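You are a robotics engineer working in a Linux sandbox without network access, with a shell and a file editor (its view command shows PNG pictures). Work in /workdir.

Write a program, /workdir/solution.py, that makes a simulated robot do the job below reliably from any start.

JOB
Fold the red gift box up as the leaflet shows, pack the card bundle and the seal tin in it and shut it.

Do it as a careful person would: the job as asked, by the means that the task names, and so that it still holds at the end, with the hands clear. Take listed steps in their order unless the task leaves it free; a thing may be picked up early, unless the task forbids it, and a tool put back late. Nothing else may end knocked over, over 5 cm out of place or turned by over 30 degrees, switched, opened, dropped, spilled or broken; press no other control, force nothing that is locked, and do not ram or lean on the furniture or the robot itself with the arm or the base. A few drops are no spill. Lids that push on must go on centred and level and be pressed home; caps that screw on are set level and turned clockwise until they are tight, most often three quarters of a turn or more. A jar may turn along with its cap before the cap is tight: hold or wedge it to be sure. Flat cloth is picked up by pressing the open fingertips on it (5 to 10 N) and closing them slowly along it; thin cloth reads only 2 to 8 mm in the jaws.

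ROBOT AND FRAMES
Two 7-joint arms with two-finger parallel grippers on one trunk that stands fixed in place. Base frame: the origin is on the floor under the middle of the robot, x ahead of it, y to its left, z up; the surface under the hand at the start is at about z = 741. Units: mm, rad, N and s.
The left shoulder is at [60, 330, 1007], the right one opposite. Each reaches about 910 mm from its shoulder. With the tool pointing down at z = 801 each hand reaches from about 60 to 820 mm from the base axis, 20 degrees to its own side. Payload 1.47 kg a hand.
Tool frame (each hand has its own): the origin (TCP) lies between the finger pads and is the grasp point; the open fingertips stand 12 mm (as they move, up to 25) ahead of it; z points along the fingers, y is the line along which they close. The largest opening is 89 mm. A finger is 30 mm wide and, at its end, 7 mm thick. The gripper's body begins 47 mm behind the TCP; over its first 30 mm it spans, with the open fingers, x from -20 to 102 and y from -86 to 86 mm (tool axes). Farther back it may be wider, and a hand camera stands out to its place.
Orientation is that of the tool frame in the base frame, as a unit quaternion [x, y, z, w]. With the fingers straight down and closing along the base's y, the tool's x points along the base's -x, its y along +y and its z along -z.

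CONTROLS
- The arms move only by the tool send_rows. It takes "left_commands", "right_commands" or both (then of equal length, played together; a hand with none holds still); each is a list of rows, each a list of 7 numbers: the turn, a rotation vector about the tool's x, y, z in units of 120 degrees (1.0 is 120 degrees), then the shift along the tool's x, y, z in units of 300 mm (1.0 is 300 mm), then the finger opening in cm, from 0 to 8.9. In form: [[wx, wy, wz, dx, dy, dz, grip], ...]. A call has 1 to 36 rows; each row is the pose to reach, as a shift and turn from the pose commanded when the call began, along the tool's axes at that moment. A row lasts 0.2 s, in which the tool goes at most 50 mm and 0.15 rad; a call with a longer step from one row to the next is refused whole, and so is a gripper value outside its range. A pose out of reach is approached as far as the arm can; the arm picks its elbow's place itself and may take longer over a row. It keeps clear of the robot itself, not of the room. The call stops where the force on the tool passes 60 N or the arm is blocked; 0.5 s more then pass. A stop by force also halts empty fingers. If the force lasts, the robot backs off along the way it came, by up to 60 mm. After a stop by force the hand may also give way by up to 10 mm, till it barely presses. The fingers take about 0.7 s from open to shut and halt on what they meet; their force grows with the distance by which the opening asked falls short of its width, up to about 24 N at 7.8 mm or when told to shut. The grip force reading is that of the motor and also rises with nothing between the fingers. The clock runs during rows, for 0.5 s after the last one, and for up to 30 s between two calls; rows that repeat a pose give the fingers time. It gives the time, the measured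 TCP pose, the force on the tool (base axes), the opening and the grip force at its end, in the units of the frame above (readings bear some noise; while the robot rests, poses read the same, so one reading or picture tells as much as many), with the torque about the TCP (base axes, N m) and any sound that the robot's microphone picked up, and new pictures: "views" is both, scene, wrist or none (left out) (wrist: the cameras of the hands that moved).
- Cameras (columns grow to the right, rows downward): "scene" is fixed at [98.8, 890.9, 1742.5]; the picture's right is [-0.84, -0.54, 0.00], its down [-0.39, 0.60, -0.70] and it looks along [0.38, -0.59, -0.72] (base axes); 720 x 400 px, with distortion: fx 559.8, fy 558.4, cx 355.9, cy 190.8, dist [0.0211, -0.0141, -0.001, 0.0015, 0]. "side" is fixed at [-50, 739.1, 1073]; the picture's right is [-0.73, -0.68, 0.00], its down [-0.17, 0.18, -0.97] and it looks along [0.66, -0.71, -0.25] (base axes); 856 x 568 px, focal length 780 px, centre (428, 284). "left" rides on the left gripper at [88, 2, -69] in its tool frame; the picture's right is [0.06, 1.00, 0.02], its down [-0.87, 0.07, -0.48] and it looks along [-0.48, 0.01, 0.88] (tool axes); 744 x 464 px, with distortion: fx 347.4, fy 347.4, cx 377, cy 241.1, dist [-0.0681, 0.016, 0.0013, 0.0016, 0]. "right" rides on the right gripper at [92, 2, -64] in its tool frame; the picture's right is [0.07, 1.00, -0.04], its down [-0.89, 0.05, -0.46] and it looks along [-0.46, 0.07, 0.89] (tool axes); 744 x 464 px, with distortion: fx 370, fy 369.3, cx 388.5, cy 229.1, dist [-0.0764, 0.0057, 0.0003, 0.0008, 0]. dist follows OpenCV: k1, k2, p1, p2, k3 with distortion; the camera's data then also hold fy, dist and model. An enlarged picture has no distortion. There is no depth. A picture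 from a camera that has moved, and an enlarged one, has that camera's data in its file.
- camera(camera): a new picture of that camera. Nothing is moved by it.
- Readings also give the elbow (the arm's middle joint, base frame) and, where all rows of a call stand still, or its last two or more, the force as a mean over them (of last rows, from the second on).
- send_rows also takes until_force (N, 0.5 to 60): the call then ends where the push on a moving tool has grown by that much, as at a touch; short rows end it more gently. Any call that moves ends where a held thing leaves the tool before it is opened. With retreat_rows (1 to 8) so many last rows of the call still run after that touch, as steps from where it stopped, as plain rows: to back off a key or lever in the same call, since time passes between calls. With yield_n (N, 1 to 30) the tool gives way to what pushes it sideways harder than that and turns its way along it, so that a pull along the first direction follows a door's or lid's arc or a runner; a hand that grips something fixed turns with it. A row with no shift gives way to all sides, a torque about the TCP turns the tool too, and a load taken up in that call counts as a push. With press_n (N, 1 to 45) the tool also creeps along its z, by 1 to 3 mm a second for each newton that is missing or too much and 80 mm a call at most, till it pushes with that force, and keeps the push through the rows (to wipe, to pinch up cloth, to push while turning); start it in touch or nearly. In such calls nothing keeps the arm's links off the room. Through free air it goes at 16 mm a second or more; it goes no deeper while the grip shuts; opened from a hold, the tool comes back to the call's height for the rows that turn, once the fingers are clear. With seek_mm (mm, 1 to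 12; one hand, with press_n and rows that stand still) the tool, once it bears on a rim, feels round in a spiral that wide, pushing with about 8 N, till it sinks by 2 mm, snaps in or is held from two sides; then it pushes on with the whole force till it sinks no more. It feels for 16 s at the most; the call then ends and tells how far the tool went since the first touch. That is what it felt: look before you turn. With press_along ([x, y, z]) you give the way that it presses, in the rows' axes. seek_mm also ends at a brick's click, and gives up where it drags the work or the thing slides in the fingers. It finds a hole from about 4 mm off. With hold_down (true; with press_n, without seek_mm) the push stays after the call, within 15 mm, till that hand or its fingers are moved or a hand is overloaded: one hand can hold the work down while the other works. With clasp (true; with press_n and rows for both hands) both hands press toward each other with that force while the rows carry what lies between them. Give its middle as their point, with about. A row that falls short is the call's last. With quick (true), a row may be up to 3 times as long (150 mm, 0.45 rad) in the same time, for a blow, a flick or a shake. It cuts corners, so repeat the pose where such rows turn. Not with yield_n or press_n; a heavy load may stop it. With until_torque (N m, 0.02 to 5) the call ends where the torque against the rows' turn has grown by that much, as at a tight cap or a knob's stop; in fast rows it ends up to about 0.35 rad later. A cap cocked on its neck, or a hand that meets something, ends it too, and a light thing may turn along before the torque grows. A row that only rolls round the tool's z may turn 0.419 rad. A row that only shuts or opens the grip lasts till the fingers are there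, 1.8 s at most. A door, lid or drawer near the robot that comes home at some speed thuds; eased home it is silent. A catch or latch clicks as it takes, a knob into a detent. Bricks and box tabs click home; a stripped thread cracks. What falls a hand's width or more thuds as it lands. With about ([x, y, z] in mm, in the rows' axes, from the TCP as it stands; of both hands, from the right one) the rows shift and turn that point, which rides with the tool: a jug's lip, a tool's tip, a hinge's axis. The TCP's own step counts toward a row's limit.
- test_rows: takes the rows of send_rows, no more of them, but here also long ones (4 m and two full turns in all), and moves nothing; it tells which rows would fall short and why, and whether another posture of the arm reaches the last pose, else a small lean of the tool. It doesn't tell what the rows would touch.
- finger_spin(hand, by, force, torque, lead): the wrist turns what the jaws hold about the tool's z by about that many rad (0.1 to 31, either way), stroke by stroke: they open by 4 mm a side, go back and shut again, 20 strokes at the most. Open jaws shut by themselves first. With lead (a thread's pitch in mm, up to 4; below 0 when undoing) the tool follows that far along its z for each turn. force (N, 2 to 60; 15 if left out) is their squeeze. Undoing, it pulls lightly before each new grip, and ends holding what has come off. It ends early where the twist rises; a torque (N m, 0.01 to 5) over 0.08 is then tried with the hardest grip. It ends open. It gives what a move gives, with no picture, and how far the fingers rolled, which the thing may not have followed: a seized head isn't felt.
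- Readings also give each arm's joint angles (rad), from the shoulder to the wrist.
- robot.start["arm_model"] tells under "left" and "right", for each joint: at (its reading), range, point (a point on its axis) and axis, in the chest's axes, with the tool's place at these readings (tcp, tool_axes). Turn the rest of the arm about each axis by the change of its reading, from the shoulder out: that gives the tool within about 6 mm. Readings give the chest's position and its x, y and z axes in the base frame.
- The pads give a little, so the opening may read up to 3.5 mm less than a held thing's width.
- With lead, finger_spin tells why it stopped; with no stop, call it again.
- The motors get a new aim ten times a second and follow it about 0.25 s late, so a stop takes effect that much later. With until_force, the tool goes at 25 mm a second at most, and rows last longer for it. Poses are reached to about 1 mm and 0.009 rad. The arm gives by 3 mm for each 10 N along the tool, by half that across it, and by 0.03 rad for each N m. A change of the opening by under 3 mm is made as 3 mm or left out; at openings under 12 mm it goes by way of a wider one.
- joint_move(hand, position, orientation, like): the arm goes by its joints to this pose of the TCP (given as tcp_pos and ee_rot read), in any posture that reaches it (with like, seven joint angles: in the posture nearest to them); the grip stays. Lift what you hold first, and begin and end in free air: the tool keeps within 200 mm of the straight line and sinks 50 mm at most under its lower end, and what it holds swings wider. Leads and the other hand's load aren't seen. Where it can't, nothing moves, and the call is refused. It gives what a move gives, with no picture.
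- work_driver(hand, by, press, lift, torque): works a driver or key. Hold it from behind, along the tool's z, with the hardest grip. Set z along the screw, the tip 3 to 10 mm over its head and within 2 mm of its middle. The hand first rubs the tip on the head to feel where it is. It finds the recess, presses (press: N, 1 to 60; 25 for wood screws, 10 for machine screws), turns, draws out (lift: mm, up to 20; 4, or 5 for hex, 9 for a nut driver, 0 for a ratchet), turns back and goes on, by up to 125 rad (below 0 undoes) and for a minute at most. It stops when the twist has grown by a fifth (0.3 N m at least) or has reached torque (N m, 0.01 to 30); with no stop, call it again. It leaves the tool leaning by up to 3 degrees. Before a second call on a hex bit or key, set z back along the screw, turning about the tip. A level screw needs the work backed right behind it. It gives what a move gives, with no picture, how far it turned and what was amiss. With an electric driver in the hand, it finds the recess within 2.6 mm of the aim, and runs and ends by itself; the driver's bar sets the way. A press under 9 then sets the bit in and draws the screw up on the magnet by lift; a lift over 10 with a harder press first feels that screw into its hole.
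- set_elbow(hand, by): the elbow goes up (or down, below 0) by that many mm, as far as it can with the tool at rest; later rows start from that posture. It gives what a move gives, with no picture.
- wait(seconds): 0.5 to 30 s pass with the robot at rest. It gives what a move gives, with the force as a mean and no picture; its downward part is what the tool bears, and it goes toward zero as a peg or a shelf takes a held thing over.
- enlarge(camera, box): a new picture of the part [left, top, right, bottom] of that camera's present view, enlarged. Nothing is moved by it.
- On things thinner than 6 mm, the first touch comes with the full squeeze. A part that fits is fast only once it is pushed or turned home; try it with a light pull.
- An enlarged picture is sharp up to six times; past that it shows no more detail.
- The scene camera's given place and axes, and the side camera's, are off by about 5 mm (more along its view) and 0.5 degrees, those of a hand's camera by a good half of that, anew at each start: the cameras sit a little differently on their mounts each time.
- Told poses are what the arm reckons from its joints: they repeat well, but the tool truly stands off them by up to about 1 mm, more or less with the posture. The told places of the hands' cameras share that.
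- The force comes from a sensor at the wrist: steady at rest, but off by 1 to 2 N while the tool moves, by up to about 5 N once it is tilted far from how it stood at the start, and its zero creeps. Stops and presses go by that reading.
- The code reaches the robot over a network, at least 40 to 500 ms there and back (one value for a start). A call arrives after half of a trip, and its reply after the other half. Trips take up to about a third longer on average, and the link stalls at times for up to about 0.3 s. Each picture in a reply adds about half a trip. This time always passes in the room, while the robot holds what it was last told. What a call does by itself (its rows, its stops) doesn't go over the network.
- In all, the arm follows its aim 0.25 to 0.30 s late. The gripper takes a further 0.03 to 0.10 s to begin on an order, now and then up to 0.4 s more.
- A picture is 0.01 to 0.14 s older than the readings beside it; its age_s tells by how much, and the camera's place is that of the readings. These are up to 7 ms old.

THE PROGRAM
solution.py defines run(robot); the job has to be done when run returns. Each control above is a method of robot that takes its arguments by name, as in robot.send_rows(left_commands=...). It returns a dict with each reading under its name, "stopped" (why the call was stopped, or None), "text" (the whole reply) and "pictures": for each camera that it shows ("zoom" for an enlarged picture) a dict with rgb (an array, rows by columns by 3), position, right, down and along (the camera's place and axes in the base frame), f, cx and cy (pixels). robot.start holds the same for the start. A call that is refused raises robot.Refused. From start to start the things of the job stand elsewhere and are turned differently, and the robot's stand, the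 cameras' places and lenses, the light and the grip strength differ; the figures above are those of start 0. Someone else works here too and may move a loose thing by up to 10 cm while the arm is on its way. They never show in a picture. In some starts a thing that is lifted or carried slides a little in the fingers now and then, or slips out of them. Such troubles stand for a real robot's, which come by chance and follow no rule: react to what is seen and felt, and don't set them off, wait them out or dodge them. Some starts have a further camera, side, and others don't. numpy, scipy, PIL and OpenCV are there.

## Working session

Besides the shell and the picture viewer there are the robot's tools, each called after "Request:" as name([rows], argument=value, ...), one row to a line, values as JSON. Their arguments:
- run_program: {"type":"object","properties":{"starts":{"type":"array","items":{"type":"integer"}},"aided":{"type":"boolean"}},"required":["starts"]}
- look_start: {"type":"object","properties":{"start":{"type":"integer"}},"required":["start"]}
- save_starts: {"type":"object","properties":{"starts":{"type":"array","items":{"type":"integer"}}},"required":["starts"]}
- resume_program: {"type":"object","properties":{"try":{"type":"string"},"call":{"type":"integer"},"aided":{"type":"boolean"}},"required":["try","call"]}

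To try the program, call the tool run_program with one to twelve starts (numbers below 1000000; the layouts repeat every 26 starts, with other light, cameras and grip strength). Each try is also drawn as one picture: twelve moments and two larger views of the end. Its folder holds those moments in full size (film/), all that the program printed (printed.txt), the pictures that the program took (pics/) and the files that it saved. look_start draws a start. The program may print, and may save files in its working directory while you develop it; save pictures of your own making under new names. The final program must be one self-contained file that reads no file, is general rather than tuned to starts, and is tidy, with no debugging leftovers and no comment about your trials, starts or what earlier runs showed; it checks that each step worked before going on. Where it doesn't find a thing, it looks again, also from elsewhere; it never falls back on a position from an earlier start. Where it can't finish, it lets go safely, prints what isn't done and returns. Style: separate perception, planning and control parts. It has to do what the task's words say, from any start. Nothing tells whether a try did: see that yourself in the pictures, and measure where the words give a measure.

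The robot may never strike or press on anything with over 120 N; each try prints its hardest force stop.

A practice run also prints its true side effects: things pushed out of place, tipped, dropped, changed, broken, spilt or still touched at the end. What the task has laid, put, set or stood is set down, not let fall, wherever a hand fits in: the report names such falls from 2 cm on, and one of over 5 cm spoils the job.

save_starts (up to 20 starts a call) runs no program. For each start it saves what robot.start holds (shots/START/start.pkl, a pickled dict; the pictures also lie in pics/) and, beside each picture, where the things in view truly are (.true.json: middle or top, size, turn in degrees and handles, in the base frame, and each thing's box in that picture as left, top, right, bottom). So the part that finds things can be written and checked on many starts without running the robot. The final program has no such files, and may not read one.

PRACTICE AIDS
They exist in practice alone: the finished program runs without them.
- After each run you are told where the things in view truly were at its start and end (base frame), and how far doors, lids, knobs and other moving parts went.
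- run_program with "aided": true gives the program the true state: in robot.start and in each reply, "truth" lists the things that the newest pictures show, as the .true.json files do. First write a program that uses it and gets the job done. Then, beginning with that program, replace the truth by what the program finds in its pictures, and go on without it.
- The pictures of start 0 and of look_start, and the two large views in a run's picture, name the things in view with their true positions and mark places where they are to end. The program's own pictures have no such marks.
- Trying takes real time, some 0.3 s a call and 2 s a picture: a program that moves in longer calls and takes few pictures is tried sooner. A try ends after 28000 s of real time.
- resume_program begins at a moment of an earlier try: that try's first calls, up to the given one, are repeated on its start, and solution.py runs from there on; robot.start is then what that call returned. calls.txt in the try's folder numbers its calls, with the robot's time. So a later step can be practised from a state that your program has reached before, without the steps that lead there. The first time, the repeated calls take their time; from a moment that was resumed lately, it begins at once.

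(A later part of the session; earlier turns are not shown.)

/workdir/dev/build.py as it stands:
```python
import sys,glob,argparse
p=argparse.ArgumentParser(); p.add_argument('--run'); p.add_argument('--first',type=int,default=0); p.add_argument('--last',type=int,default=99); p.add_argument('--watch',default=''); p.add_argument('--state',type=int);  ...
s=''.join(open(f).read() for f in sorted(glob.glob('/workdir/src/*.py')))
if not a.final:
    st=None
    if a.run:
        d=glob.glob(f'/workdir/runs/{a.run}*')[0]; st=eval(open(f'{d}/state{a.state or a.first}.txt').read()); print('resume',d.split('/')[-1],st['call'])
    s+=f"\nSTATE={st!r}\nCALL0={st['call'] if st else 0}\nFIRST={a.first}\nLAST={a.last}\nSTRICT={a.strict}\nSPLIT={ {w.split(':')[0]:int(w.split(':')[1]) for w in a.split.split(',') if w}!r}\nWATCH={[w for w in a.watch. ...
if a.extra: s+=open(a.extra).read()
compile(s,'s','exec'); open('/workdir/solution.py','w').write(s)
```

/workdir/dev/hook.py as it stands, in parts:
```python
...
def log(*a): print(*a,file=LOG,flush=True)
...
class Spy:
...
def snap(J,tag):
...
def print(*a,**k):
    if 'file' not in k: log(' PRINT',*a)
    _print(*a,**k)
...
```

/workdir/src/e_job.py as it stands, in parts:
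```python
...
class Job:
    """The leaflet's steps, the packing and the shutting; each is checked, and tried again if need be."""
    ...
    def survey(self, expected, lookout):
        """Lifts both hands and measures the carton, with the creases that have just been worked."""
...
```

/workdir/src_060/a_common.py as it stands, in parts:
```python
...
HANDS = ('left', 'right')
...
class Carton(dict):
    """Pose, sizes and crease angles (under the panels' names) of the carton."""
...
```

Request:
run_program(starts=[131,137,139,141])

```text
start 131: the program ran to its end; ended at 706 s after 282 calls; force stops 0; side effects: none; picture: runs/060_start131/film.png
truly, at the start (base frame, mm): red gift box middle [486.0, -21.0, 738.0], turned -74.0 degrees; card bundle middle [534.0, 280.0, 744.0], turned 27.0 degrees; red gift box inside top [488.0, -20.0, 739.0], turned -74.0 degrees; seal tin middle [488.0, -236.0, 745.0], turned -62.0 degrees; red gift box right front ear middle [433.0, -151.0, 738.0], turned to -0.0 degrees (shut 90.0, open 0.0); red gift box left side middle [456.0, 86.0, 738.0], turned to 0.0 degrees (shut 90.0, open 0.0); red gift box left front ear middle [372.0, 62.0, 738.0], turned to -0.0 degrees (shut 90.0, open 0.0); red gift box left back ear middle [533.0, 108.0, 738.0], turned to 0.0 degrees (shut 90.0, open 0.0); red gift box right side middle [517.0, -128.0, 738.0], turned to 0.0 degrees (shut 90.0, open 0.0); red gift box inner wall middle [359.0, -57.0, 738.0], turned to -0.0 degrees (shut 90.0, open 0.0); red gift box wall top middle [383.0, -50.0, 738.0], turned to -0.0 degrees (shut 90.0, open 0.0); red gift box front wall middle [408.0, -43.0, 738.0], turned to -0.0 degrees (shut 90.0, open 0.0); red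 gift box left lid wing middle [612.0, 120.0, 738.0], turned to 0.0 degrees (shut 90.0, open 0.0); red gift box right back ear middle [594.0, -105.0, 738.0], turned to 0.0 degrees (shut 90.0, open 0.0); red gift box back wall middle [564.0, 1.0, 738.0], turned to -0.0 degrees (shut 90.0, open 0.0); red gift box lid middle [637.0, 22.0, 738.0], turned to -0.0 degrees (shut 90.0, open 0.0)
truly, at the end (base frame, mm): red gift box middle [434.0, -1.0, 738.0], turned -90.0 degrees; card bundle middle [437.0, 41.0, 747.0], turned -1.0 degrees; red gift box inside top [436.0, -1.0, 739.0], turned -90.0 degrees; seal tin middle [439.0, -35.0, 748.0], turned -138.0 degrees; red gift box right back ear middle [489.0, -64.0, 760.0], turned to 89.4 degrees (shut 90.0, open 0.0); red gift box left back ear middle [490.0, 62.0, 760.0], turned to 89.4 degrees (shut 90.0, open 0.0); red gift box back wall middle [494.0, -1.0, 760.0], turned to 87.2 degrees (shut 90.0, open 0.0); red gift box lid middle [441.0, -1.0, 782.0], turned to 93.4 degrees (shut 90.0, open 0.0); red gift box right lid wing middle [438.0, -85.0, 766.0], turned to 89.4 degrees (shut 90.0, open 0.0); red gift box left lid wing middle [439.0, 83.0, 766.0], turned to 89.5 degrees (shut 90.0, open 0.0); red gift box right side middle [434.0, -89.0, 760.0], turned to 89.8 degrees (shut 90.0, open 0.0); red gift box left side middle [435.0, 88.0, 760.0], turned to 89.8 degrees (shut 90.0, open 0.0); red gift box wall top middle [378.0, 0.0, 783.0], turned to 89.9 degrees (shut 90.0, open 0.0); red gift box right front ear middle [378.0, -58.0, 760.0], turned to 89.6 degrees (shut 90.0, open 0.0); red gift box lid flap middle [387.0, 0.0, 763.0], turned to 86.2 degrees (shut 90.0, open 0.0); red gift box left front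 ear middle [379.0, 57.0, 760.0], turned to 89.6 degrees (shut 90.0, open 0.0)
truly, parts that move: red gift box right front ear turns from 90 (shut) to 0 (open) degrees: -0 at the start, -26.1 to 154.6 on the way, 89.6 at the end; red gift box left side turns from 90 (shut) to 0 (open) degrees: 0 at the start, 0 to 144 on the way, 89.8 at the end; red gift box left front ear turns from 90 (shut) to 0 (open) degrees: -0 at the start, -22.6 to 154.2 on the way, 89.6 at the end; red gift box left back ear turns from 90 (shut) to 0 (open) degrees: 0 at the start, -22.6 to 159.1 on the way, 89.4 at the end; red gift box right side turns from 90 (shut) to 0 (open) degrees: 0 at the start, 0 to 145.3 on the way, 89.8 at the end; red gift box inner wall turns from 90 (shut) to 0 (open) degrees: -0 at the start, -0.1 to 108.5 on the way, 89.2 at the end; red gift box wall top turns from 90 (shut) to 0 (open) degrees: -0 at the start, -0 to 97.3 on the way, 89.9 at the end; red gift box front wall turns from 90 (shut) to 0 (open) degrees: -0 at the start, -0 to 92.1 on the way, 89.3 at the end
The box is folded, packed and shut.

start 137: the program ran to its end; ended at 678 s after 297 calls; force stops 1, the hardest at 70 N; side effects: none; picture: runs/060_start137/film.png
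truly, at the start (base frame, mm): red gift box middle [516.0, -67.0, 747.0], turned -110.0 degrees; card bundle middle [530.0, 267.0, 755.0], turned -38.0 degrees; red gift box inside top [518.0, -68.0, 749.0], turned -110.0 degrees; seal tin middle [475.0, -246.0, 755.0], turned -116.0 degrees; red gift box left front ear middle [467.0, 67.0, 747.0], turned to -0.0 degrees (shut 90.0, open 0.0); red gift box right side middle [478.0, -169.0, 747.0], turned to -0.0 degrees (shut 90.0, open 0.0); red gift box right front ear middle [392.0, -137.0, 747.0], turned to -0.0 degrees (shut 90.0, open 0.0); red gift box right back ear middle [563.0, -200.0, 747.0], turned to 0.0 degrees (shut 90.0, open 0.0); red gift box front wall middle [431.0, -36.0, 747.0], turned to -0.0 degrees (shut 90.0, open 0.0); red gift box left side middle [553.0, 35.0, 747.0], turned to -0.0 degrees (shut 90.0, open 0.0); red gift box wall top middle [404.0, -26.0, 747.0], turned to -0.0 degrees (shut 90.0, open 0.0); red gift box inner wall middle [378.0, -16.0, 747.0], turned to -0.0 degrees (shut 90.0, open 0.0); red gift box back wall middle [601.0, -98.0, 747.0], turned to -0.0 degrees (shut 90.0, open 0.0); stamp cleaner bottle middle [711.0, 351.0, 858.0], turned -76.0 degrees; red gift box right lid wing middle [650.0, -220.0, 747.0], turned to 0.0 degrees (shut 90.0, open 0.0); red gift box left back ear middle [638.0, 4.0, 747.0], turned to 0.0 degrees (shut 90.0, open 0.0)
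truly, at the end (base frame, mm): red gift box middle [429.0, -5.0, 747.0], turned -90.0 degrees; card bundle middle [419.0, 35.0, 758.0], turned 0.0 degrees; red gift box inside top [430.0, -5.0, 749.0], turned -90.0 degrees; seal tin middle [397.0, -42.0, 758.0], turned 151.0 degrees; red gift box lid flap middle [556.0, -5.0, 912.0], turned to 56.4 degrees (shut 90.0, open 0.0); red gift box left lid wing middle [533.0, 74.0, 848.0], turned to 90.4 degrees (shut 90.0, open 0.0); red gift box lid middle [549.0, -5.0, 839.0], turned to 27.6 degrees (shut 90.0, open 0.0); red gift box right lid wing middle [532.0, -84.0, 848.0], turned to 89.7 degrees (shut 90.0, open 0.0); red gift box wall top middle [366.0, -4.0, 798.0], turned to 89.5 degrees (shut 90.0, open 0.0); red gift box inner wall middle [370.0, -4.0, 773.0], turned to 89.7 degrees (shut 90.0, open 0.0); red gift box front wall middle [363.0, -4.0, 773.0], turned to 89.4 degrees (shut 90.0, open 0.0); red gift box right front ear middle [366.0, -57.0, 772.0], turned to 89.6 degrees (shut 90.0, open 0.0); red gift box left front ear middle [367.0, 49.0, 772.0], turned to 89.6 degrees (shut 90.0, open 0.0); red gift box left back ear middle [491.0, 50.0, 772.0], turned to 90.0 degrees (shut 90.0, open 0.0); red gift box right side middle [428.0, -88.0, 773.0], turned to 91.5 degrees (shut 90.0, open 0.0); red gift box back wall middle [512.0, -5.0, 765.0], turned to 43.7 degrees (shut 90.0, open 0.0)
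truly, parts that move: red gift box left front ear turns from 90 (shut) to 0 (open) degrees: -0 at the start, -25.4 to 154.3 on the way, 89.6 at the end; red gift box right side turns from 90 (shut) to 0 (open) degrees: -0 at the start, -0 to 144.7 on the way, 91.5 at the end; red gift box right front ear turns from 90 (shut) to 0 (open) degrees: -0 at the start, -23.9 to 155.2 on the way, 89.6 at the end; red gift box right back ear turns from 90 (shut) to 0 (open) degrees: 0 at the start, -23.8 to 158.8 on the way, 90.5 at the end; red gift box front wall turns from 90 (shut) to 0 (open) degrees: -0 at the start, -0 to 91 on the way, 89.4 at the end; red gift box left side turns from 90 (shut) to 0 (open) degrees: -0 at the start, -0 to 145.2 on the way, 91.5 at the end; red gift box wall top turns from 90 (shut) to 0 (open) degrees: -0 at the start, -0 to 98.4 on the way, 89.5 at the end; red gift box inner wall turns from 90 (shut) to 0 (open) degrees: -0 at the start, -0 to 108.5 on the way, 89.7 at the end
Shutting the lid: a move was stopped in row 23 (left hand): the force on the tool passed its limit at 70 N (the readings are from after the stop); the commanded pose is now the measured one
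Stopped, as a move kept being stopped. Not done: shutting the lid.

start 139: the program ran to its end; ended at 613 s after 280 calls; force stops 0; side effects: none; picture: runs/060_start139/film.png
truly, at the start (base frame, mm): red gift box middle [446.0, 96.0, 746.0], turned -92.0 degrees; card bundle middle [398.0, 282.0, 752.0], turned -14.0 degrees; red gift box inside top [448.0, 96.0, 747.0], turned -92.0 degrees; seal tin middle [447.0, -181.0, 753.0], turned -108.0 degrees; red gift box right side middle [443.0, -15.0, 746.0], turned to -0.0 degrees (shut 90.0, open 0.0); red gift box right back ear middle [529.0, -17.0, 746.0], turned to 0.0 degrees (shut 90.0, open 0.0); red gift box right front ear middle [353.0, -12.0, 746.0], turned to -0.0 degrees (shut 90.0, open 0.0); red gift box right lid wing middle [615.0, -9.0, 746.0], turned to 0.0 degrees (shut 90.0, open 0.0); red gift box back wall middle [533.0, 94.0, 746.0], turned to -0.0 degrees (shut 90.0, open 0.0); red gift box front wall middle [359.0, 99.0, 746.0], turned to -0.0 degrees (shut 90.0, open 0.0); red gift box left side middle [449.0, 207.0, 746.0], turned to -0.0 degrees (shut 90.0, open 0.0); red gift box wall top middle [331.0, 99.0, 746.0], turned to -0.0 degrees (shut 90.0, open 0.0); red gift box left back ear middle [536.0, 205.0, 746.0], turned to 0.0 degrees (shut 90.0, open 0.0); red gift box lid middle [615.0, 91.0, 746.0], turned to -0.0 degrees (shut 90.0, open 0.0); red gift box left front ear middle [359.0, 210.0, 746.0], turned to -0.0 degrees (shut 90.0, open 0.0); red gift box inner wall middle [304.0, 100.0, 746.0], turned to 0.0 degrees (shut 90.0, open 0.0)
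truly, at the end (base frame, mm): red gift box middle [433.0, 18.0, 746.0], turned -91.0 degrees; card bundle middle [437.0, 56.0, 755.0], turned -1.0 degrees; red gift box inside top [434.0, 18.0, 747.0], turned -91.0 degrees; seal tin middle [438.0, -18.0, 756.0], turned 176.0 degrees; red gift box left back ear middle [493.0, 76.0, 770.0], turned to 89.4 degrees (shut 90.0, open 0.0); red gift box right back ear middle [491.0, -43.0, 770.0], turned to 89.4 degrees (shut 90.0, open 0.0); red gift box back wall middle [496.0, 17.0, 770.0], turned to 87.4 degrees (shut 90.0, open 0.0); red gift box lid middle [440.0, 18.0, 794.0], turned to 93.2 degrees (shut 90.0, open 0.0); red gift box left lid wing middle [438.0, 100.0, 776.0], turned to 90.3 degrees (shut 90.0, open 0.0); red gift box right lid wing middle [436.0, -64.0, 776.0], turned to 90.0 degrees (shut 90.0, open 0.0); red gift box left side middle [434.0, 105.0, 770.0], turned to 89.7 degrees (shut 90.0, open 0.0); red gift box right side middle [431.0, -69.0, 770.0], turned to 89.7 degrees (shut 90.0, open 0.0); red gift box wall top middle [373.0, 19.0, 795.0], turned to 90.2 degrees (shut 90.0, open 0.0); red gift box left front ear middle [374.0, 75.0, 770.0], turned to 89.6 degrees (shut 90.0, open 0.0); red gift box lid flap middle [382.0, 19.0, 773.0], turned to 86.5 degrees (shut 90.0, open 0.0); red gift box right front ear middle [372.0, -37.0, 770.0], turned to 89.6 degrees (shut 90.0, open 0.0)
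truly, parts that move: red gift box right side turns from 90 (shut) to 0 (open) degrees: -0 at the start, -0 to 146.7 on the way, 89.7 at the end; red gift box right back ear turns from 90 (shut) to 0 (open) degrees: 0 at the start, -27.9 to 159.4 on the way, 89.4 at the end; red gift box right front ear turns from 90 (shut) to 0 (open) degrees: -0 at the start, -27.9 to 155.7 on the way, 89.6 at the end; red gift box right lid wing turns from 90 (shut) to 0 (open) degrees: 0 at the start, 0 to 155.2 on the way, 90 at the end; red gift box back wall turns from 90 (shut) to 0 (open) degrees: -0 at the start, -0.5 to 90.6 on the way, 87.4 at the end; red gift box front wall turns from 90 (shut) to 0 (open) degrees: -0 at the start, -0 to 91.2 on the way, 89.4 at the end; red gift box left side turns from 90 (shut) to 0 (open) degrees: -0 at the start, -0 to 146.5 on the way, 89.7 at the end; red gift box wall top turns from 90 (shut) to 0 (open) degrees: -0 at the start, -0 to 97 on the way, 90.2 at the end
The box is folded, packed and shut.

start 141: the program ran to its end; ended at 639 s after 283 calls; force stops 0; side effects: none; picture: runs/060_start141/film.png
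truly, at the start (base frame, mm): red gift box middle [431.0, -42.0, 735.0], turned -79.0 degrees; card bundle middle [421.0, 241.0, 741.0], turned -126.0 degrees; red gift box inside top [433.0, -42.0, 736.0], turned -79.0 degrees; seal tin middle [400.0, -225.0, 741.0], turned -58.0 degrees; red gift box left back ear middle [497.0, 76.0, 735.0], turned to 0.0 degrees (shut 90.0, open 0.0); red gift box left side middle [411.0, 59.0, 735.0], turned to 0.0 degrees (shut 90.0, open 0.0); red gift box right side middle [451.0, -143.0, 735.0], turned to 0.0 degrees (shut 90.0, open 0.0); red gift box right front ear middle [361.0, -161.0, 735.0], turned to -0.0 degrees (shut 90.0, open 0.0); red gift box left lid wing middle [583.0, 83.0, 735.0], turned to 0.0 degrees (shut 90.0, open 0.0); red gift box left front ear middle [321.0, 41.0, 735.0], turned to -0.0 degrees (shut 90.0, open 0.0); red gift box right back ear middle [537.0, -126.0, 735.0], turned to 0.0 degrees (shut 90.0, open 0.0); red gift box back wall middle [518.0, -25.0, 735.0], turned to -0.0 degrees (shut 90.0, open 0.0); red gift box lid middle [599.0, -9.0, 735.0], turned to -0.0 degrees (shut 90.0, open 0.0); red gift box front wall middle [345.0, -59.0, 735.0], turned to -0.0 degrees (shut 90.0, open 0.0); stamp cleaner bottle middle [416.0, 426.0, 845.0], turned -29.0 degrees; red gift box right lid wing middle [619.0, -99.0, 735.0], turned to 0.0 degrees (shut 90.0, open 0.0)
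truly, at the end (base frame, mm): red gift box middle [434.0, -1.0, 735.0], turned -91.0 degrees; card bundle middle [439.0, 33.0, 744.0], turned 180.0 degrees; red gift box inside top [436.0, -1.0, 736.0], turned -91.0 degrees; seal tin middle [439.0, -35.0, 744.0], turned -133.0 degrees; red gift box right back ear middle [497.0, -59.0, 756.0], turned to 89.3 degrees (shut 90.0, open 0.0); red gift box left back ear middle [498.0, 55.0, 756.0], turned to 89.3 degrees (shut 90.0, open 0.0); red gift box back wall middle [501.0, -2.0, 757.0], turned to 87.1 degrees (shut 90.0, open 0.0); red gift box lid middle [441.0, -1.0, 777.0], turned to 93.8 degrees (shut 90.0, open 0.0); red gift box right lid wing middle [438.0, -79.0, 761.0], turned to 88.4 degrees (shut 90.0, open 0.0); red gift box left lid wing middle [440.0, 76.0, 761.0], turned to 88.8 degrees (shut 90.0, open 0.0); red gift box right side middle [433.0, -83.0, 757.0], turned to 89.7 degrees (shut 90.0, open 0.0); red gift box left side middle [435.0, 80.0, 757.0], turned to 89.7 degrees (shut 90.0, open 0.0); leaflet middle [844.0, -32.0, 866.0], turned -83.0 degrees; red gift box wall top middle [371.0, -1.0, 778.0], turned to 89.8 degrees (shut 90.0, open 0.0); red gift box right front ear middle [371.0, -53.0, 757.0], turned to 89.6 degrees (shut 90.0, open 0.0); red gift box left front ear middle [372.0, 52.0, 757.0], turned to 89.6 degrees (shut 90.0, open 0.0)
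truly, parts that move: red gift box left back ear turns from 90 (shut) to 0 (open) degrees: 0 at the start, -23.5 to 158.1 on the way, 89.3 at the end; red gift box left side turns from 90 (shut) to 0 (open) degrees: 0 at the start, 0 to 144.3 on the way, 89.7 at the end; red gift box right side turns from 90 (shut) to 0 (open) degrees: 0 at the start, 0 to 144.6 on the way, 89.7 at the end; red gift box right front ear turns from 90 (shut) to 0 (open) degrees: -0 at the start, -24.4 to 153.1 on the way, 89.6 at the end; red gift box left lid wing turns from 90 (shut) to 0 (open) degrees: 0 at the start, 0 to 154.1 on the way, 88.8 at the end; red gift box left front ear turns from 90 (shut) to 0 (open) degrees: -0 at the start, -23.6 to 154.3 on the way, 89.6 at the end; red gift box right back ear turns from 90 (shut) to 0 (open) degrees: 0 at the start, -24.4 to 158.5 on the way, 89.3 at the end; red gift box back wall turns from 90 (shut) to 0 (open) degrees: -0 at the start, -0.5 to 90.6 on the way, 87.1 at the end
The box is folded, packed and shut.
```

View /workdir/runs/060_start137/film.png

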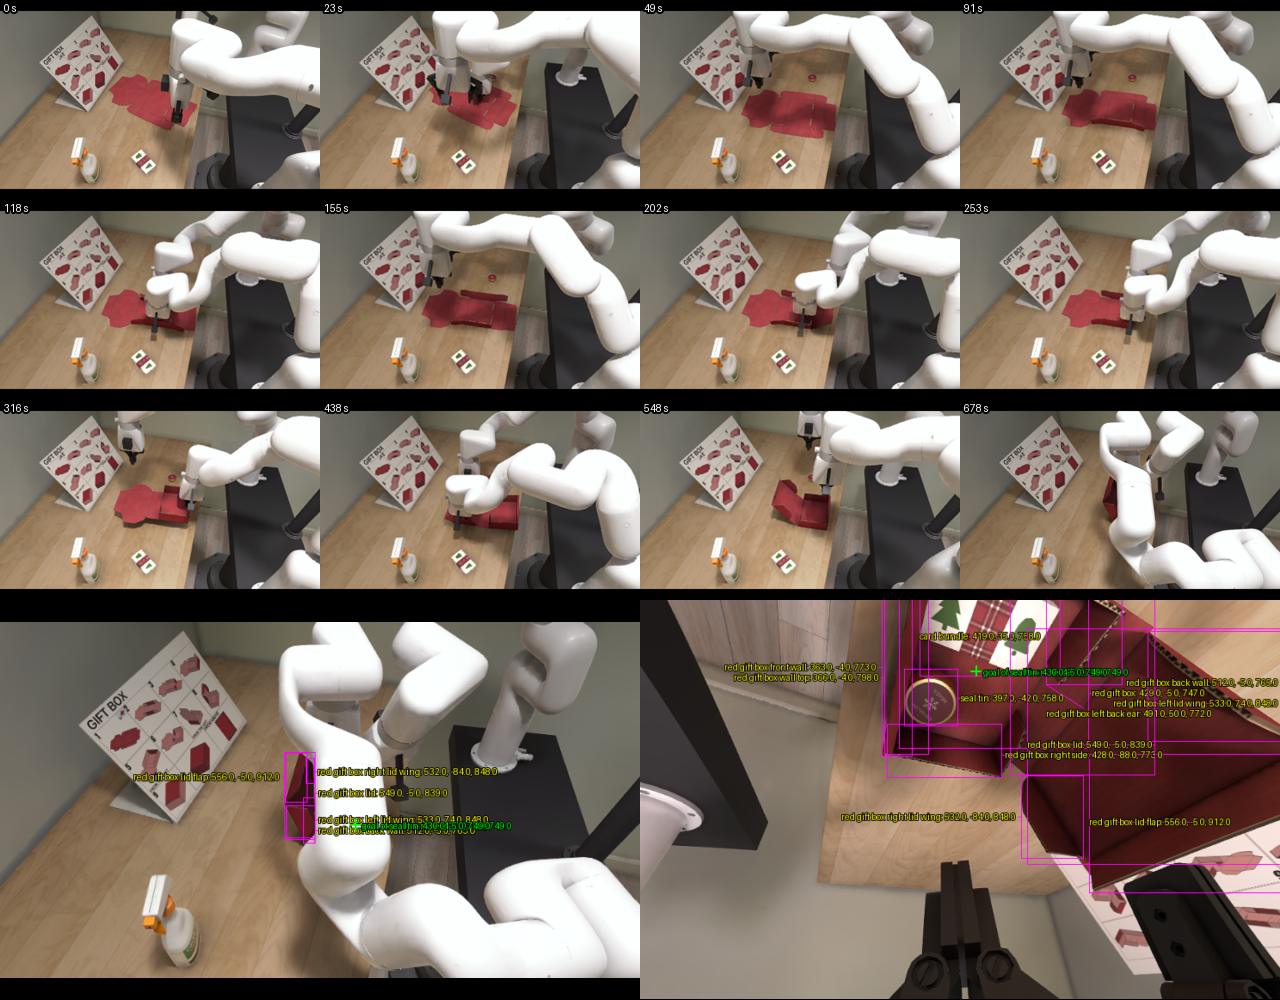

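```bash
cd /workdir && ls runs/060_start137 runs/060_start137/film; ls runs/060_start137/pics | tail -22 | grep png; sed -n '228,275p' runs/060_start137/calls.txt | cut -c1-200; tail -3 runs/060_start137/calls.txt | cut -c1-300
```

```text
runs/060_start137:
calls.txt
film
film.png
pics
printed.txt
solution.py

runs/060_start137/film:
00_0s.png
01_23s.png
02_49s.png
03_91s.png
04_118s.png
05_155s.png
06_202s.png
07_253s.png
08_316s.png
09_438s.png
10_548s.png
11_678s.png
282_right.png
286_left.png
289_left.png
290_right.png
293_right.png
295_right.png
300_left.png
305_right.png
307_left.png
308_right.png
311_left.png
228 545.2 s camera
229 547.9 s send_rows
230 552.0 s send_rows
231 552.4 s camera
232 555.3 s send_rows
233 555.6 s camera
234 557.8 s send_rows
235 559.8 s send_rows
236 561.5 s send_rows
237 566.3 s send_rows
238 566.7 s camera
239 570.5 s send_rows
240 573.0 s send_rows
241 575.5 s send_rows
242 575.8 s camera
243 580.9 s send_rows
244 581.2 s camera
245 581.7 s camera
246 583.9 s send_rows
247 588.0 s send_rows
248 588.4 s camera
249 590.5 s send_rows
250 590.9 s camera
251 593.1 s send_rows
252 595.1 s send_rows
253 596.9 s send_rows
254 602.6 s send_rows
255 602.9 s camera
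256 606.8 s send_rows
257 609.2 s send_rows
258 613.7 s send_rows
259 614.0 s camera
260 618.3 s send_rows
261 618.6 s camera
262 619.2 s camera
263 627.6 s send_rows
264 631.1 s send_rows
265 631.4 s camera
266 634.2 s send_rows
267 639.6 s send_rows
268 644.7 s send_rows
269 647.8 s send_rows
270 648.9 s send_rows
271 649.9 s send_rows
272 651.0 s send_rows
273 652.1 s send_rows
274 653.1 s send_rows
275 654.2 s send_rows
295 675.3 s send_rows
296 676.5 s send_rows
297 677.5 s send_rows
```

```bash
cd /workdir && python dev/build.py --first 1 --last 1 --strict 0; python - <<'E'
import cv2,numpy as np
d='/workdir/runs/060_start137/film/'
ims=[cv2.imread(d+f) for f in ('307_left.png','308_right.png','311_left.png','11_678s.png')]
ims=[cv2.resize(i,(620,386)) for i in ims]
cv2.imwrite('/tmp/m.png',np.vstack([np.hstack(ims[:2]),np.hstack(ims[2:])]))
E
cat dev/j.py
```

```text
import pickle,sys,glob,numpy as np
np.set_printoptions(precision=2,suppress=True,linewidth=200)
D=pickle.load(open(glob.glob(f'/workdir/runs/{sys.argv[1]}*/data.pkl')[0],'rb')); h=sys.argv[2]
for tag,aim,r in D:
    if any(tag.startswith(t) for t in sys.argv[3].split(',')):
        print(tag.ljust(18),int(r['clock']),np.array(r[h+'_tcp_pos']).astype(int),np.array(r[h+'_joint angles']),np.array(r[h+'_elbow']).astype(int))[ WARN:0@0.010] global loadsave.cpp:275 findDecoder imread_('/workdir/runs/060_start137/film/307_left.png'): can't open/read file: check file path/integrity
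[ WARN:0@0.010] global loadsave.cpp:275 findDecoder imread_('/workdir/runs/060_start137/film/308_right.png'): can't open/read file: check file path/integrity
[ WARN:0@0.010] global loadsave.cpp:275 findDecoder imread_('/workdir/runs/060_start137/film/311_left.png'): can't open/read file: check file path/integrity
Traceback (most recent call last):
  File "<stdin>", line 4, in <module>
cv2.error: OpenCV(4.12.0) /io/opencv/modules/imgproc/src/resize.cpp:4208: error: (-215:Assertion failed) !ssize.empty() in function 'resize'
```

View /tmp/m.png

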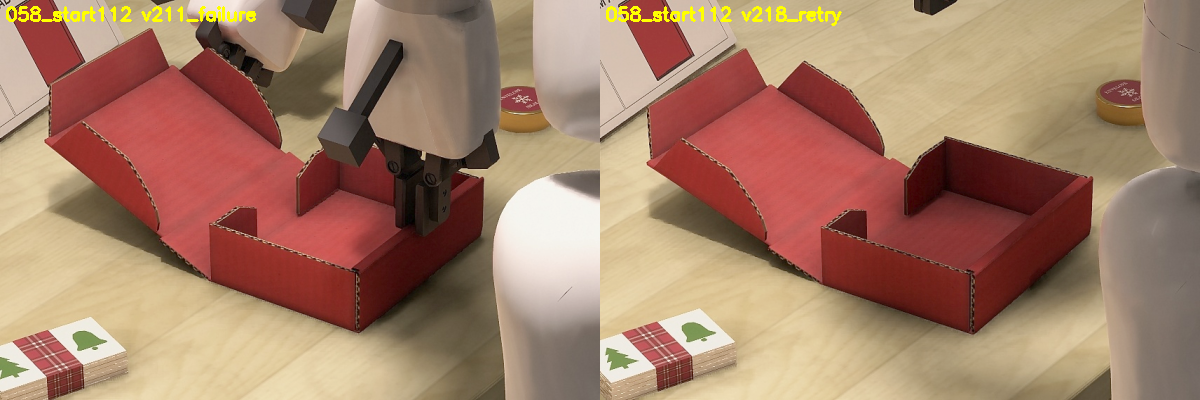

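Request:
run_program(starts=[137], aided=true)

```text
start 137: the program ran to its end; ended at 98 s after 48 calls; force stops 0; side effects: none; picture: runs/061_start137/film.png
truly, at the start (base frame, mm): red gift box middle [516.0, -67.0, 747.0], turned -110.0 degrees; card bundle middle [530.0, 267.0, 755.0], turned -38.0 degrees; red gift box inside top [518.0, -68.0, 749.0], turned -110.0 degrees; seal tin middle [475.0, -246.0, 755.0], turned -116.0 degrees; red gift box left front ear middle [467.0, 67.0, 747.0], turned to -0.0 degrees (shut 90.0, open 0.0); red gift box right side middle [478.0, -169.0, 747.0], turned to -0.0 degrees (shut 90.0, open 0.0); red gift box right front ear middle [392.0, -137.0, 747.0], turned to -0.0 degrees (shut 90.0, open 0.0); red gift box right back ear middle [563.0, -200.0, 747.0], turned to 0.0 degrees (shut 90.0, open 0.0); red gift box front wall middle [431.0, -36.0, 747.0], turned to -0.0 degrees (shut 90.0, open 0.0); red gift box left side middle [553.0, 35.0, 747.0], turned to -0.0 degrees (shut 90.0, open 0.0); red gift box wall top middle [404.0, -26.0, 747.0], turned to -0.0 degrees (shut 90.0, open 0.0); red gift box inner wall middle [378.0, -16.0, 747.0], turned to -0.0 degrees (shut 90.0, open 0.0); red gift box back wall middle [601.0, -98.0, 747.0], turned to -0.0 degrees (shut 90.0, open 0.0); stamp cleaner bottle middle [711.0, 351.0, 858.0], turned -76.0 degrees; red gift box right lid wing middle [650.0, -220.0, 747.0], turned to 0.0 degrees (shut 90.0, open 0.0); red gift box left back ear middle [638.0, 4.0, 747.0], turned to 0.0 degrees (shut 90.0, open 0.0)
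truly, at the end (base frame, mm): red gift box middle [506.0, -4.0, 748.0], turned -90.0 degrees; card bundle middle [530.0, 267.0, 755.0], turned -38.0 degrees; red gift box inside top [507.0, -4.0, 749.0], turned -90.0 degrees; seal tin middle [475.0, -246.0, 755.0], turned -116.0 degrees; red gift box left back ear middle [594.0, 87.0, 772.0], turned to -10.1 degrees (shut 90.0, open 0.0); red gift box left lid wing middle [683.0, 95.0, 748.0], turned to 0.0 degrees (shut 90.0, open 0.0); red gift box right lid wing middle [685.0, -100.0, 748.0], turned to 0.3 degrees (shut 90.0, open 0.0); red gift box right back ear middle [596.0, -112.0, 748.0], turned to 0.0 degrees (shut 90.0, open 0.0); red gift box lid middle [681.0, -2.0, 748.0], turned to 0.0 degrees (shut 90.0, open 0.0); red gift box back wall middle [596.0, -3.0, 748.0], turned to -0.0 degrees (shut 90.0, open 0.0); red gift box left side middle [505.0, 82.0, 773.0], turned to 85.6 degrees (shut 90.0, open 0.0); red gift box lid flap middle [762.0, -2.0, 747.0], turned to -0.0 degrees (shut 90.0, open 0.0); red gift box right side middle [506.0, -113.0, 748.0], turned to 0.3 degrees (shut 90.0, open 0.0); leaflet middle [912.0, -162.0, 879.0], turned -98.0 degrees; stamp cleaner bottle middle [711.0, 351.0, 858.0], turned -76.0 degrees; red gift box left front ear middle [413.0, 86.0, 772.0], turned to -10.2 degrees (shut 90.0, open 0.0)
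truly, parts that move: red gift box left front ear turns from 90 (shut) to 0 (open) degrees: -0 at the start, -23.8 to -0 on the way, -10.2 at the end; red gift box right side turns from 90 (shut) to 0 (open) degrees: -0 at the start, -0 to 0.3 on the way, 0.3 at the end; red gift box right front ear turns from 90 (shut) to 0 (open) degrees: -0 at the start, -0 to -0 on the way, 0 at the end; red gift box right back ear turns from 90 (shut) to 0 (open) degrees: 0 at the start, 0 to 0 on the way, 0 at the end; red gift box front wall turns from 90 (shut) to 0 (open) degrees: -0 at the start, -0 to -0 on the way, 0 at the end; red gift box left side turns from 90 (shut) to 0 (open) degrees: -0 at the start, -0 to 144.7 on the way, 85.6 at the end; red gift box wall top turns from 90 (shut) to 0 (open) degrees: -0 at the start, -0 to -0 on the way, 0 at the end; red gift box inner wall turns from 90 (shut) to 0 (open) degrees: -0 at the start, -0 to -0 on the way, -0 at the end
END True the left side
```

```bash
cd /workdir && python - <<'E'
st=eval(open('runs/061_start137/state1.txt').read()); ref=eval(open('runs/058_start106/state17.txt').read())
c=dict(ref['carton']); c.update({k:st['carton'][k] for k in 'WDHz'}); c.update(x=440,y=-4,yaw=0)
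st['carton']=c; st['call']=262; print(c, st['rest'])
open('runs/060_start137/state17.txt','w').write(repr(st))
E
cat > dev/x3.py <<'E'

_run=run
_steps=Job.steps
def steps(self):
    self.survey({'back wall':40,'lid':5},-30); self.survey({'back wall':self.carton['back wall'],'lid':self.carton['lid']},-30)
    log(self.carton)
    return _steps(self)
Job.steps=steps
E
python dev/build.py --run 060_start137 --first 17 --last 17 --strict 1 --watch shut --extra dev/x3.py; python - <<'E'
import cv2,numpy as np
d='/workdir/runs/060_start137/'
ims=[cv2.imread(d+f) for f in ('pics/307_left.png','pics/308_right.png','pics/311_left.png','film/11_678s.png')]
ims=[cv2.resize(i,(620,386)) for i in ims]
cv2.imwrite('/tmp/m2.png',np.vstack([np.hstack(ims[:2]),np.hstack(ims[2:])]))
E
```

```text
{'x': 440, 'y': -4, 'z': 745.788010174741, 'yaw': 0, 'W': 167.32752511812473, 'D': 130.6694762913341, 'H': 50.268171685803686, 'bottom': 0.0, 'front wall': 86.57516441555919, 'wall top': 90.0, 'inner wall': 90.0, 'back wall': 44.45148516624798, 'lid': 6.546982492093095, 'lid flap': 58.00744706102245, 'left side': 88.94207653811193, 'left lid wing': 88.18196314232559, 'left front ear': 87.72250144488964, 'left back ear': 95.92149195483863, 'right side': 89.67804883073636, 'right lid wing': 90.26286970878992, 'right front ear': 90.45954643205299, 'right back ear': 93.85196542429581} {'table_front': 328.90873491256536, 'table_back': 799.7910074160224, 'lane': 0.0}
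resume 060_start137 262
```

View /tmp/m2.png

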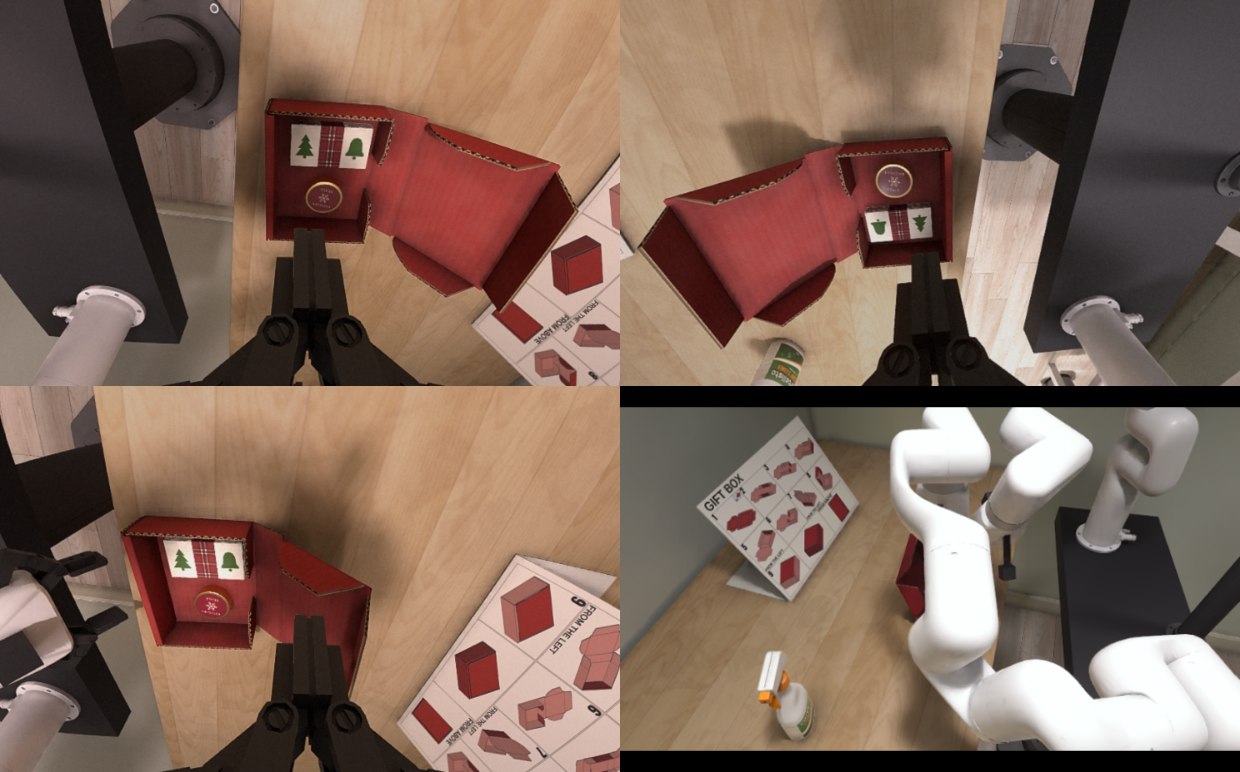

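Request:
resume_program(try="060_start137", call=262, aided=true)

```text
start 137: the program ran to its end; ended at 691 s after 34 calls; force stops 0; side effects: none; picture: runs/062_start137/film.png
truly, at the start (base frame, mm): red gift box middle [516.0, -67.0, 747.0], turned -110.0 degrees; card bundle middle [530.0, 267.0, 755.0], turned -38.0 degrees; red gift box inside top [518.0, -68.0, 749.0], turned -110.0 degrees; seal tin middle [475.0, -246.0, 755.0], turned -116.0 degrees; red gift box left front ear middle [467.0, 67.0, 747.0], turned to -0.0 degrees (shut 90.0, open 0.0); red gift box right side middle [478.0, -169.0, 747.0], turned to -0.0 degrees (shut 90.0, open 0.0); red gift box right front ear middle [392.0, -137.0, 747.0], turned to -0.0 degrees (shut 90.0, open 0.0); red gift box right back ear middle [563.0, -200.0, 747.0], turned to 0.0 degrees (shut 90.0, open 0.0); red gift box front wall middle [431.0, -36.0, 747.0], turned to -0.0 degrees (shut 90.0, open 0.0); red gift box left side middle [553.0, 35.0, 747.0], turned to -0.0 degrees (shut 90.0, open 0.0); red gift box wall top middle [404.0, -26.0, 747.0], turned to -0.0 degrees (shut 90.0, open 0.0); red gift box inner wall middle [378.0, -16.0, 747.0], turned to -0.0 degrees (shut 90.0, open 0.0); red gift box back wall middle [601.0, -98.0, 747.0], turned to -0.0 degrees (shut 90.0, open 0.0); stamp cleaner bottle middle [711.0, 351.0, 858.0], turned -76.0 degrees; red gift box right lid wing middle [650.0, -220.0, 747.0], turned to 0.0 degrees (shut 90.0, open 0.0); red gift box left back ear middle [638.0, 4.0, 747.0], turned to 0.0 degrees (shut 90.0, open 0.0)
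truly, at the end (base frame, mm): red gift box middle [432.0, -1.0, 747.0], turned -91.0 degrees; seal tin middle [437.0, -36.0, 758.0], turned 168.0 degrees; red gift box right back ear middle [494.0, -58.0, 773.0], turned to 89.4 degrees (shut 90.0, open 0.0); red gift box left back ear middle [495.0, 54.0, 773.0], turned to 89.4 degrees (shut 90.0, open 0.0); red gift box back wall middle [499.0, -2.0, 773.0], turned to 87.5 degrees (shut 90.0, open 0.0); red gift box lid middle [439.0, -1.0, 797.0], turned to 93.0 degrees (shut 90.0, open 0.0); red gift box right lid wing middle [436.0, -80.0, 778.0], turned to 91.2 degrees (shut 90.0, open 0.0); red gift box left lid wing middle [438.0, 78.0, 778.0], turned to 90.3 degrees (shut 90.0, open 0.0); red gift box right side middle [431.0, -85.0, 773.0], turned to 89.7 degrees (shut 90.0, open 0.0); red gift box left side middle [433.0, 83.0, 773.0], turned to 89.7 degrees (shut 90.0, open 0.0); red gift box wall top middle [370.0, 0.0, 798.0], turned to 90.2 degrees (shut 90.0, open 0.0); red gift box left front ear middle [371.0, 53.0, 773.0], turned to 89.6 degrees (shut 90.0, open 0.0); red gift box lid flap middle [378.0, 0.0, 776.0], turned to 86.6 degrees (shut 90.0, open 0.0); red gift box inner wall middle [374.0, 0.0, 773.0], turned to 89.0 degrees (shut 90.0, open 0.0); red gift box front wall middle [367.0, 0.0, 773.0], turned to 89.4 degrees (shut 90.0, open 0.0); stamp cleaner bottle middle [711.0, 351.0, 858.0], turned -76.0 degrees
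truly, parts that move: red gift box left front ear turns from 90 (shut) to 0 (open) degrees: -0 at the start, -25.4 to 154.3 on the way, 89.6 at the end; red gift box right side turns from 90 (shut) to 0 (open) degrees: -0 at the start, -0 to 144.7 on the way, 89.7 at the end; red gift box right front ear turns from 90 (shut) to 0 (open) degrees: -0 at the start, -23.9 to 155.2 on the way, 89.6 at the end; red gift box right back ear turns from 90 (shut) to 0 (open) degrees: 0 at the start, -23.8 to 158.8 on the way, 89.4 at the end; red gift box front wall turns from 90 (shut) to 0 (open) degrees: -0 at the start, -0 to 91 on the way, 89.4 at the end; red gift box left side turns from 90 (shut) to 0 (open) degrees: -0 at the start, -0 to 145.2 on the way, 89.7 at the end; red gift box wall top turns from 90 (shut) to 0 (open) degrees: -0 at the start, -0 to 98.4 on the way, 90.2 at the end; red gift box inner wall turns from 90 (shut) to 0 (open) degrees: -0 at the start, -0 to 108.5 on the way, 89 at the end
END True shutting the lid
```

```bash
cd /workdir && cut -c1-260 runs/062_start137/log.txt | head -24; cat > dev/x4.py <<'E'

def run(robot):
    global SPY
    SPY=s=Spy(robot); J=s.job=Job(s); J.carton=Carton(STATE['carton']); J.mounts={h:np.array(v) for h,v in STATE['mounts'].items()}
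    log(robot.start['text'][:1500]); snap(J,'now')
    log({k:(v['centre'],v.get('yaw'),v.get('now'),v.get('tilt')) for k,v in s.T.items()})
    for h in HANDS: cv2.imwrite(f'v9{len(h)}0_{h}.jpg',s.camera(camera=h)['pictures'][h]['rgb'][:,:,::-1])
E
python dev/build.py --run 060_start137 --first 17 --last 17 --strict 1 --extra dev/x4.py
```

```text
  . 263 survey+4 l[-30.5  74.  224.8] F[ 0.4 -0.2 -0.3] w0 r[-30.3 -74.5 225.4] F[0.5 0.  1.2] w0
 S 265 share 0.93 box[435.9  -2.3  -0.1] err[ 0.9 -0.3 -0.1] fw=89(86) wt=90(90) iw=89(90) lf=55(57) ls=90(88) llw=90(90) lfe=90(88) lbe=90(93) rs=90(89) rlw=91(92) rfe=90(90) rbe=90(93)
  . 266 survey+4 l[-29.8  73.6 225.2] F[0.1 0.2 0. ] w0 r[-30.1 -74.3 225.2] F[-0.2 -0.4 -0.2] w0
 S 268 share 0.95 box[435.7  -2.1  -0.3] err[ 0.7 -0.1 -0.3]
{'x': np.float64(435.68434245792633), 'y': np.float64(-2.095435669726339), 'z': 745.788010174741, 'yaw': np.float64(-0.2913633901936005), 'W': 167.32752511812473, 'D': 130.6694762913341, 'H': 50.268171685803686, 'bottom': 0.0, 'front wall': np.float64(87.58453
== 17 shutting the lid call 268 t 625.0 real 11
  . 270 shut+13 r[-113.1    0.4   31.7] F[ 0.2 -0.2  0. ] w76 l[119.7 120.1 224.9] F[ 0.1 -0.3 -0.1] w0
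  . 272 shut+15 r[-81.    0.5  31.1] F[ 0.2 -0.3 -0.3] w76 l[220.9   0.1 114. ] F[0.  0.  0.2] w0
  > 273 shut+16 l[20.8 -0.4 76.1] F[-0.3 -0.8  1.1] w77
  # 275 box[435.7  -2.1  -0.3] err[ 1.7 -0.1  0.7] bw=90 l=61
  > 276 shut+17 l[21.   0.5 74.7] F[ 1.6 -0.5  4. ] w77
  # 277 box[435.7  -2.1  -0.3] err[ 1.7 -1.1 -0.3]
  > 278 shut+18 r[-59.7   0.5  75.1] F[-3.9  0.5  1.6] w76
  # 279 box[435.7  -2.1  -0.3] err[ 4.7 -1.1 -0.3] bw=86 l=67 lf=110
  > 280 shut+21 l[17.7  0.7 67.5] F[ 2.6 -1.   3.8] w77 r[-66.6   0.7  56.9] F[-3.   0.6 -0.1] w76
  # 281 box[435.7  -2.1  -0.3] err[ 4.7 -1.1 -0.3] l=76 lf=104
  > 282 shut+22 r[-83.9  -0.   30.8] F[-3.2  0.8 -0.6] w76
  # 283 box[435.7  -2.1  -0.3] err[ 4.7 -1.1  0.7] lf=94
  > 284 shut+24 l[14.8  0.6 52. ] F[0.4 0.9 4.3] w77
  # 285 box[435.7  -2.1  -0.3] err[ 3.7 -1.1  0.7] l=92 lf=88
  > 287 shut+26 l[14.4  0.3 93.6] F[ 0.1  0.  -0.1] w77
  # 288 box[435.7  -2.1  -0.3] err[ 3.7 -1.1  0.7]
  > 289 shut+28 r[-82.6   0.2  21.7] F[-0.5  0.2 -0.1] w76
  # 290 box[435.7  -2.1  -0.3] err[ 3.7 -1.1  0.7]
resume 060_start137 262
```

Request:
resume_program(try="060_start137", call=266, aided=true)

```text
start 137: the program crashed; ended at 635 s after 2 calls; force stops 0; side effects: none; picture: runs/063_start137/film.png
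truly, at the start (base frame, mm): red gift box middle [516.0, -67.0, 747.0], turned -110.0 degrees; card bundle middle [530.0, 267.0, 755.0], turned -38.0 degrees; red gift box inside top [518.0, -68.0, 749.0], turned -110.0 degrees; seal tin middle [475.0, -246.0, 755.0], turned -116.0 degrees; red gift box left front ear middle [467.0, 67.0, 747.0], turned to -0.0 degrees (shut 90.0, open 0.0); red gift box right side middle [478.0, -169.0, 747.0], turned to -0.0 degrees (shut 90.0, open 0.0); red gift box right front ear middle [392.0, -137.0, 747.0], turned to -0.0 degrees (shut 90.0, open 0.0); red gift box right back ear middle [563.0, -200.0, 747.0], turned to 0.0 degrees (shut 90.0, open 0.0); red gift box front wall middle [431.0, -36.0, 747.0], turned to -0.0 degrees (shut 90.0, open 0.0); red gift box left side middle [553.0, 35.0, 747.0], turned to -0.0 degrees (shut 90.0, open 0.0); red gift box wall top middle [404.0, -26.0, 747.0], turned to -0.0 degrees (shut 90.0, open 0.0); red gift box inner wall middle [378.0, -16.0, 747.0], turned to -0.0 degrees (shut 90.0, open 0.0); red gift box back wall middle [601.0, -98.0, 747.0], turned to -0.0 degrees (shut 90.0, open 0.0); stamp cleaner bottle middle [711.0, 351.0, 858.0], turned -76.0 degrees; red gift box right lid wing middle [650.0, -220.0, 747.0], turned to 0.0 degrees (shut 90.0, open 0.0); red gift box left back ear middle [638.0, 4.0, 747.0], turned to 0.0 degrees (shut 90.0, open 0.0)
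truly, at the end (base frame, mm): red gift box middle [435.0, -2.0, 747.0], turned -90.0 degrees; card bundle middle [441.0, 35.0, 758.0], turned 0.0 degrees; red gift box inside top [437.0, -2.0, 749.0], turned -90.0 degrees; seal tin middle [440.0, -36.0, 758.0], turned 169.0 degrees; red gift box wall top middle [373.0, -1.0, 798.0], turned to 90.2 degrees (shut 90.0, open 0.0); red gift box front wall middle [369.0, -1.0, 773.0], turned to 89.4 degrees (shut 90.0, open 0.0); red gift box inner wall middle [377.0, -1.0, 773.0], turned to 89.0 degrees (shut 90.0, open 0.0); red gift box lid flap middle [612.0, -2.0, 892.0], turned to 54.9 degrees (shut 90.0, open 0.0); red gift box left front ear middle [373.0, 53.0, 773.0], turned to 89.6 degrees (shut 90.0, open 0.0); red gift box lid middle [577.0, -2.0, 827.0], turned to 5.8 degrees (shut 90.0, open 0.0); red gift box right side middle [435.0, -85.0, 773.0], turned to 89.7 degrees (shut 90.0, open 0.0); red gift box left side middle [435.0, 82.0, 773.0], turned to 89.7 degrees (shut 90.0, open 0.0); red gift box left lid wing middle [565.0, 77.0, 841.0], turned to 90.3 degrees (shut 90.0, open 0.0); red gift box right lid wing middle [565.0, -81.0, 841.0], turned to 91.3 degrees (shut 90.0, open 0.0); red gift box right back ear middle [496.0, -58.0, 773.0], turned to 90.5 degrees (shut 90.0, open 0.0); red gift box left back ear middle [497.0, 54.0, 773.0], turned to 90.0 degrees (shut 90.0, open 0.0)
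truly, parts that move: red gift box left front ear turns from 90 (shut) to 0 (open) degrees: -0 at the start, -0 to 89.6 on the way, 89.6 at the end; red gift box right side turns from 90 (shut) to 0 (open) degrees: -0 at the start, -0 to 89.7 on the way, 89.7 at the end; red gift box right front ear turns from 90 (shut) to 0 (open) degrees: -0 at the start, -0 to -0 on the way, -0 at the end; red gift box right back ear turns from 90 (shut) to 0 (open) degrees: 0 at the start, 0 to 90.5 on the way, 90.5 at the end; red gift box front wall turns from 90 (shut) to 0 (open) degrees: -0 at the start, -0 to 89.4 on the way, 89.4 at the end; red gift box left side turns from 90 (shut) to 0 (open) degrees: -0 at the start, -0 to 89.7 on the way, 89.7 at the end; red gift box wall top turns from 90 (shut) to 0 (open) degrees: -0 at the start, -0 to 90.2 on the way, 90.2 at the end; red gift box inner wall turns from 90 (shut) to 0 (open) degrees: -0 at the start, -0 to 89 on the way, 89 at the end
Traceback (most recent call last):
  File "solution.py", line 1562, in run
    log({k:(v['centre'],v.get('yaw'),v.get('now'),v.get('tilt')) for k,v in s.T.items()})
            ~^^^^^^^^^^
KeyError: 'centre'
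```

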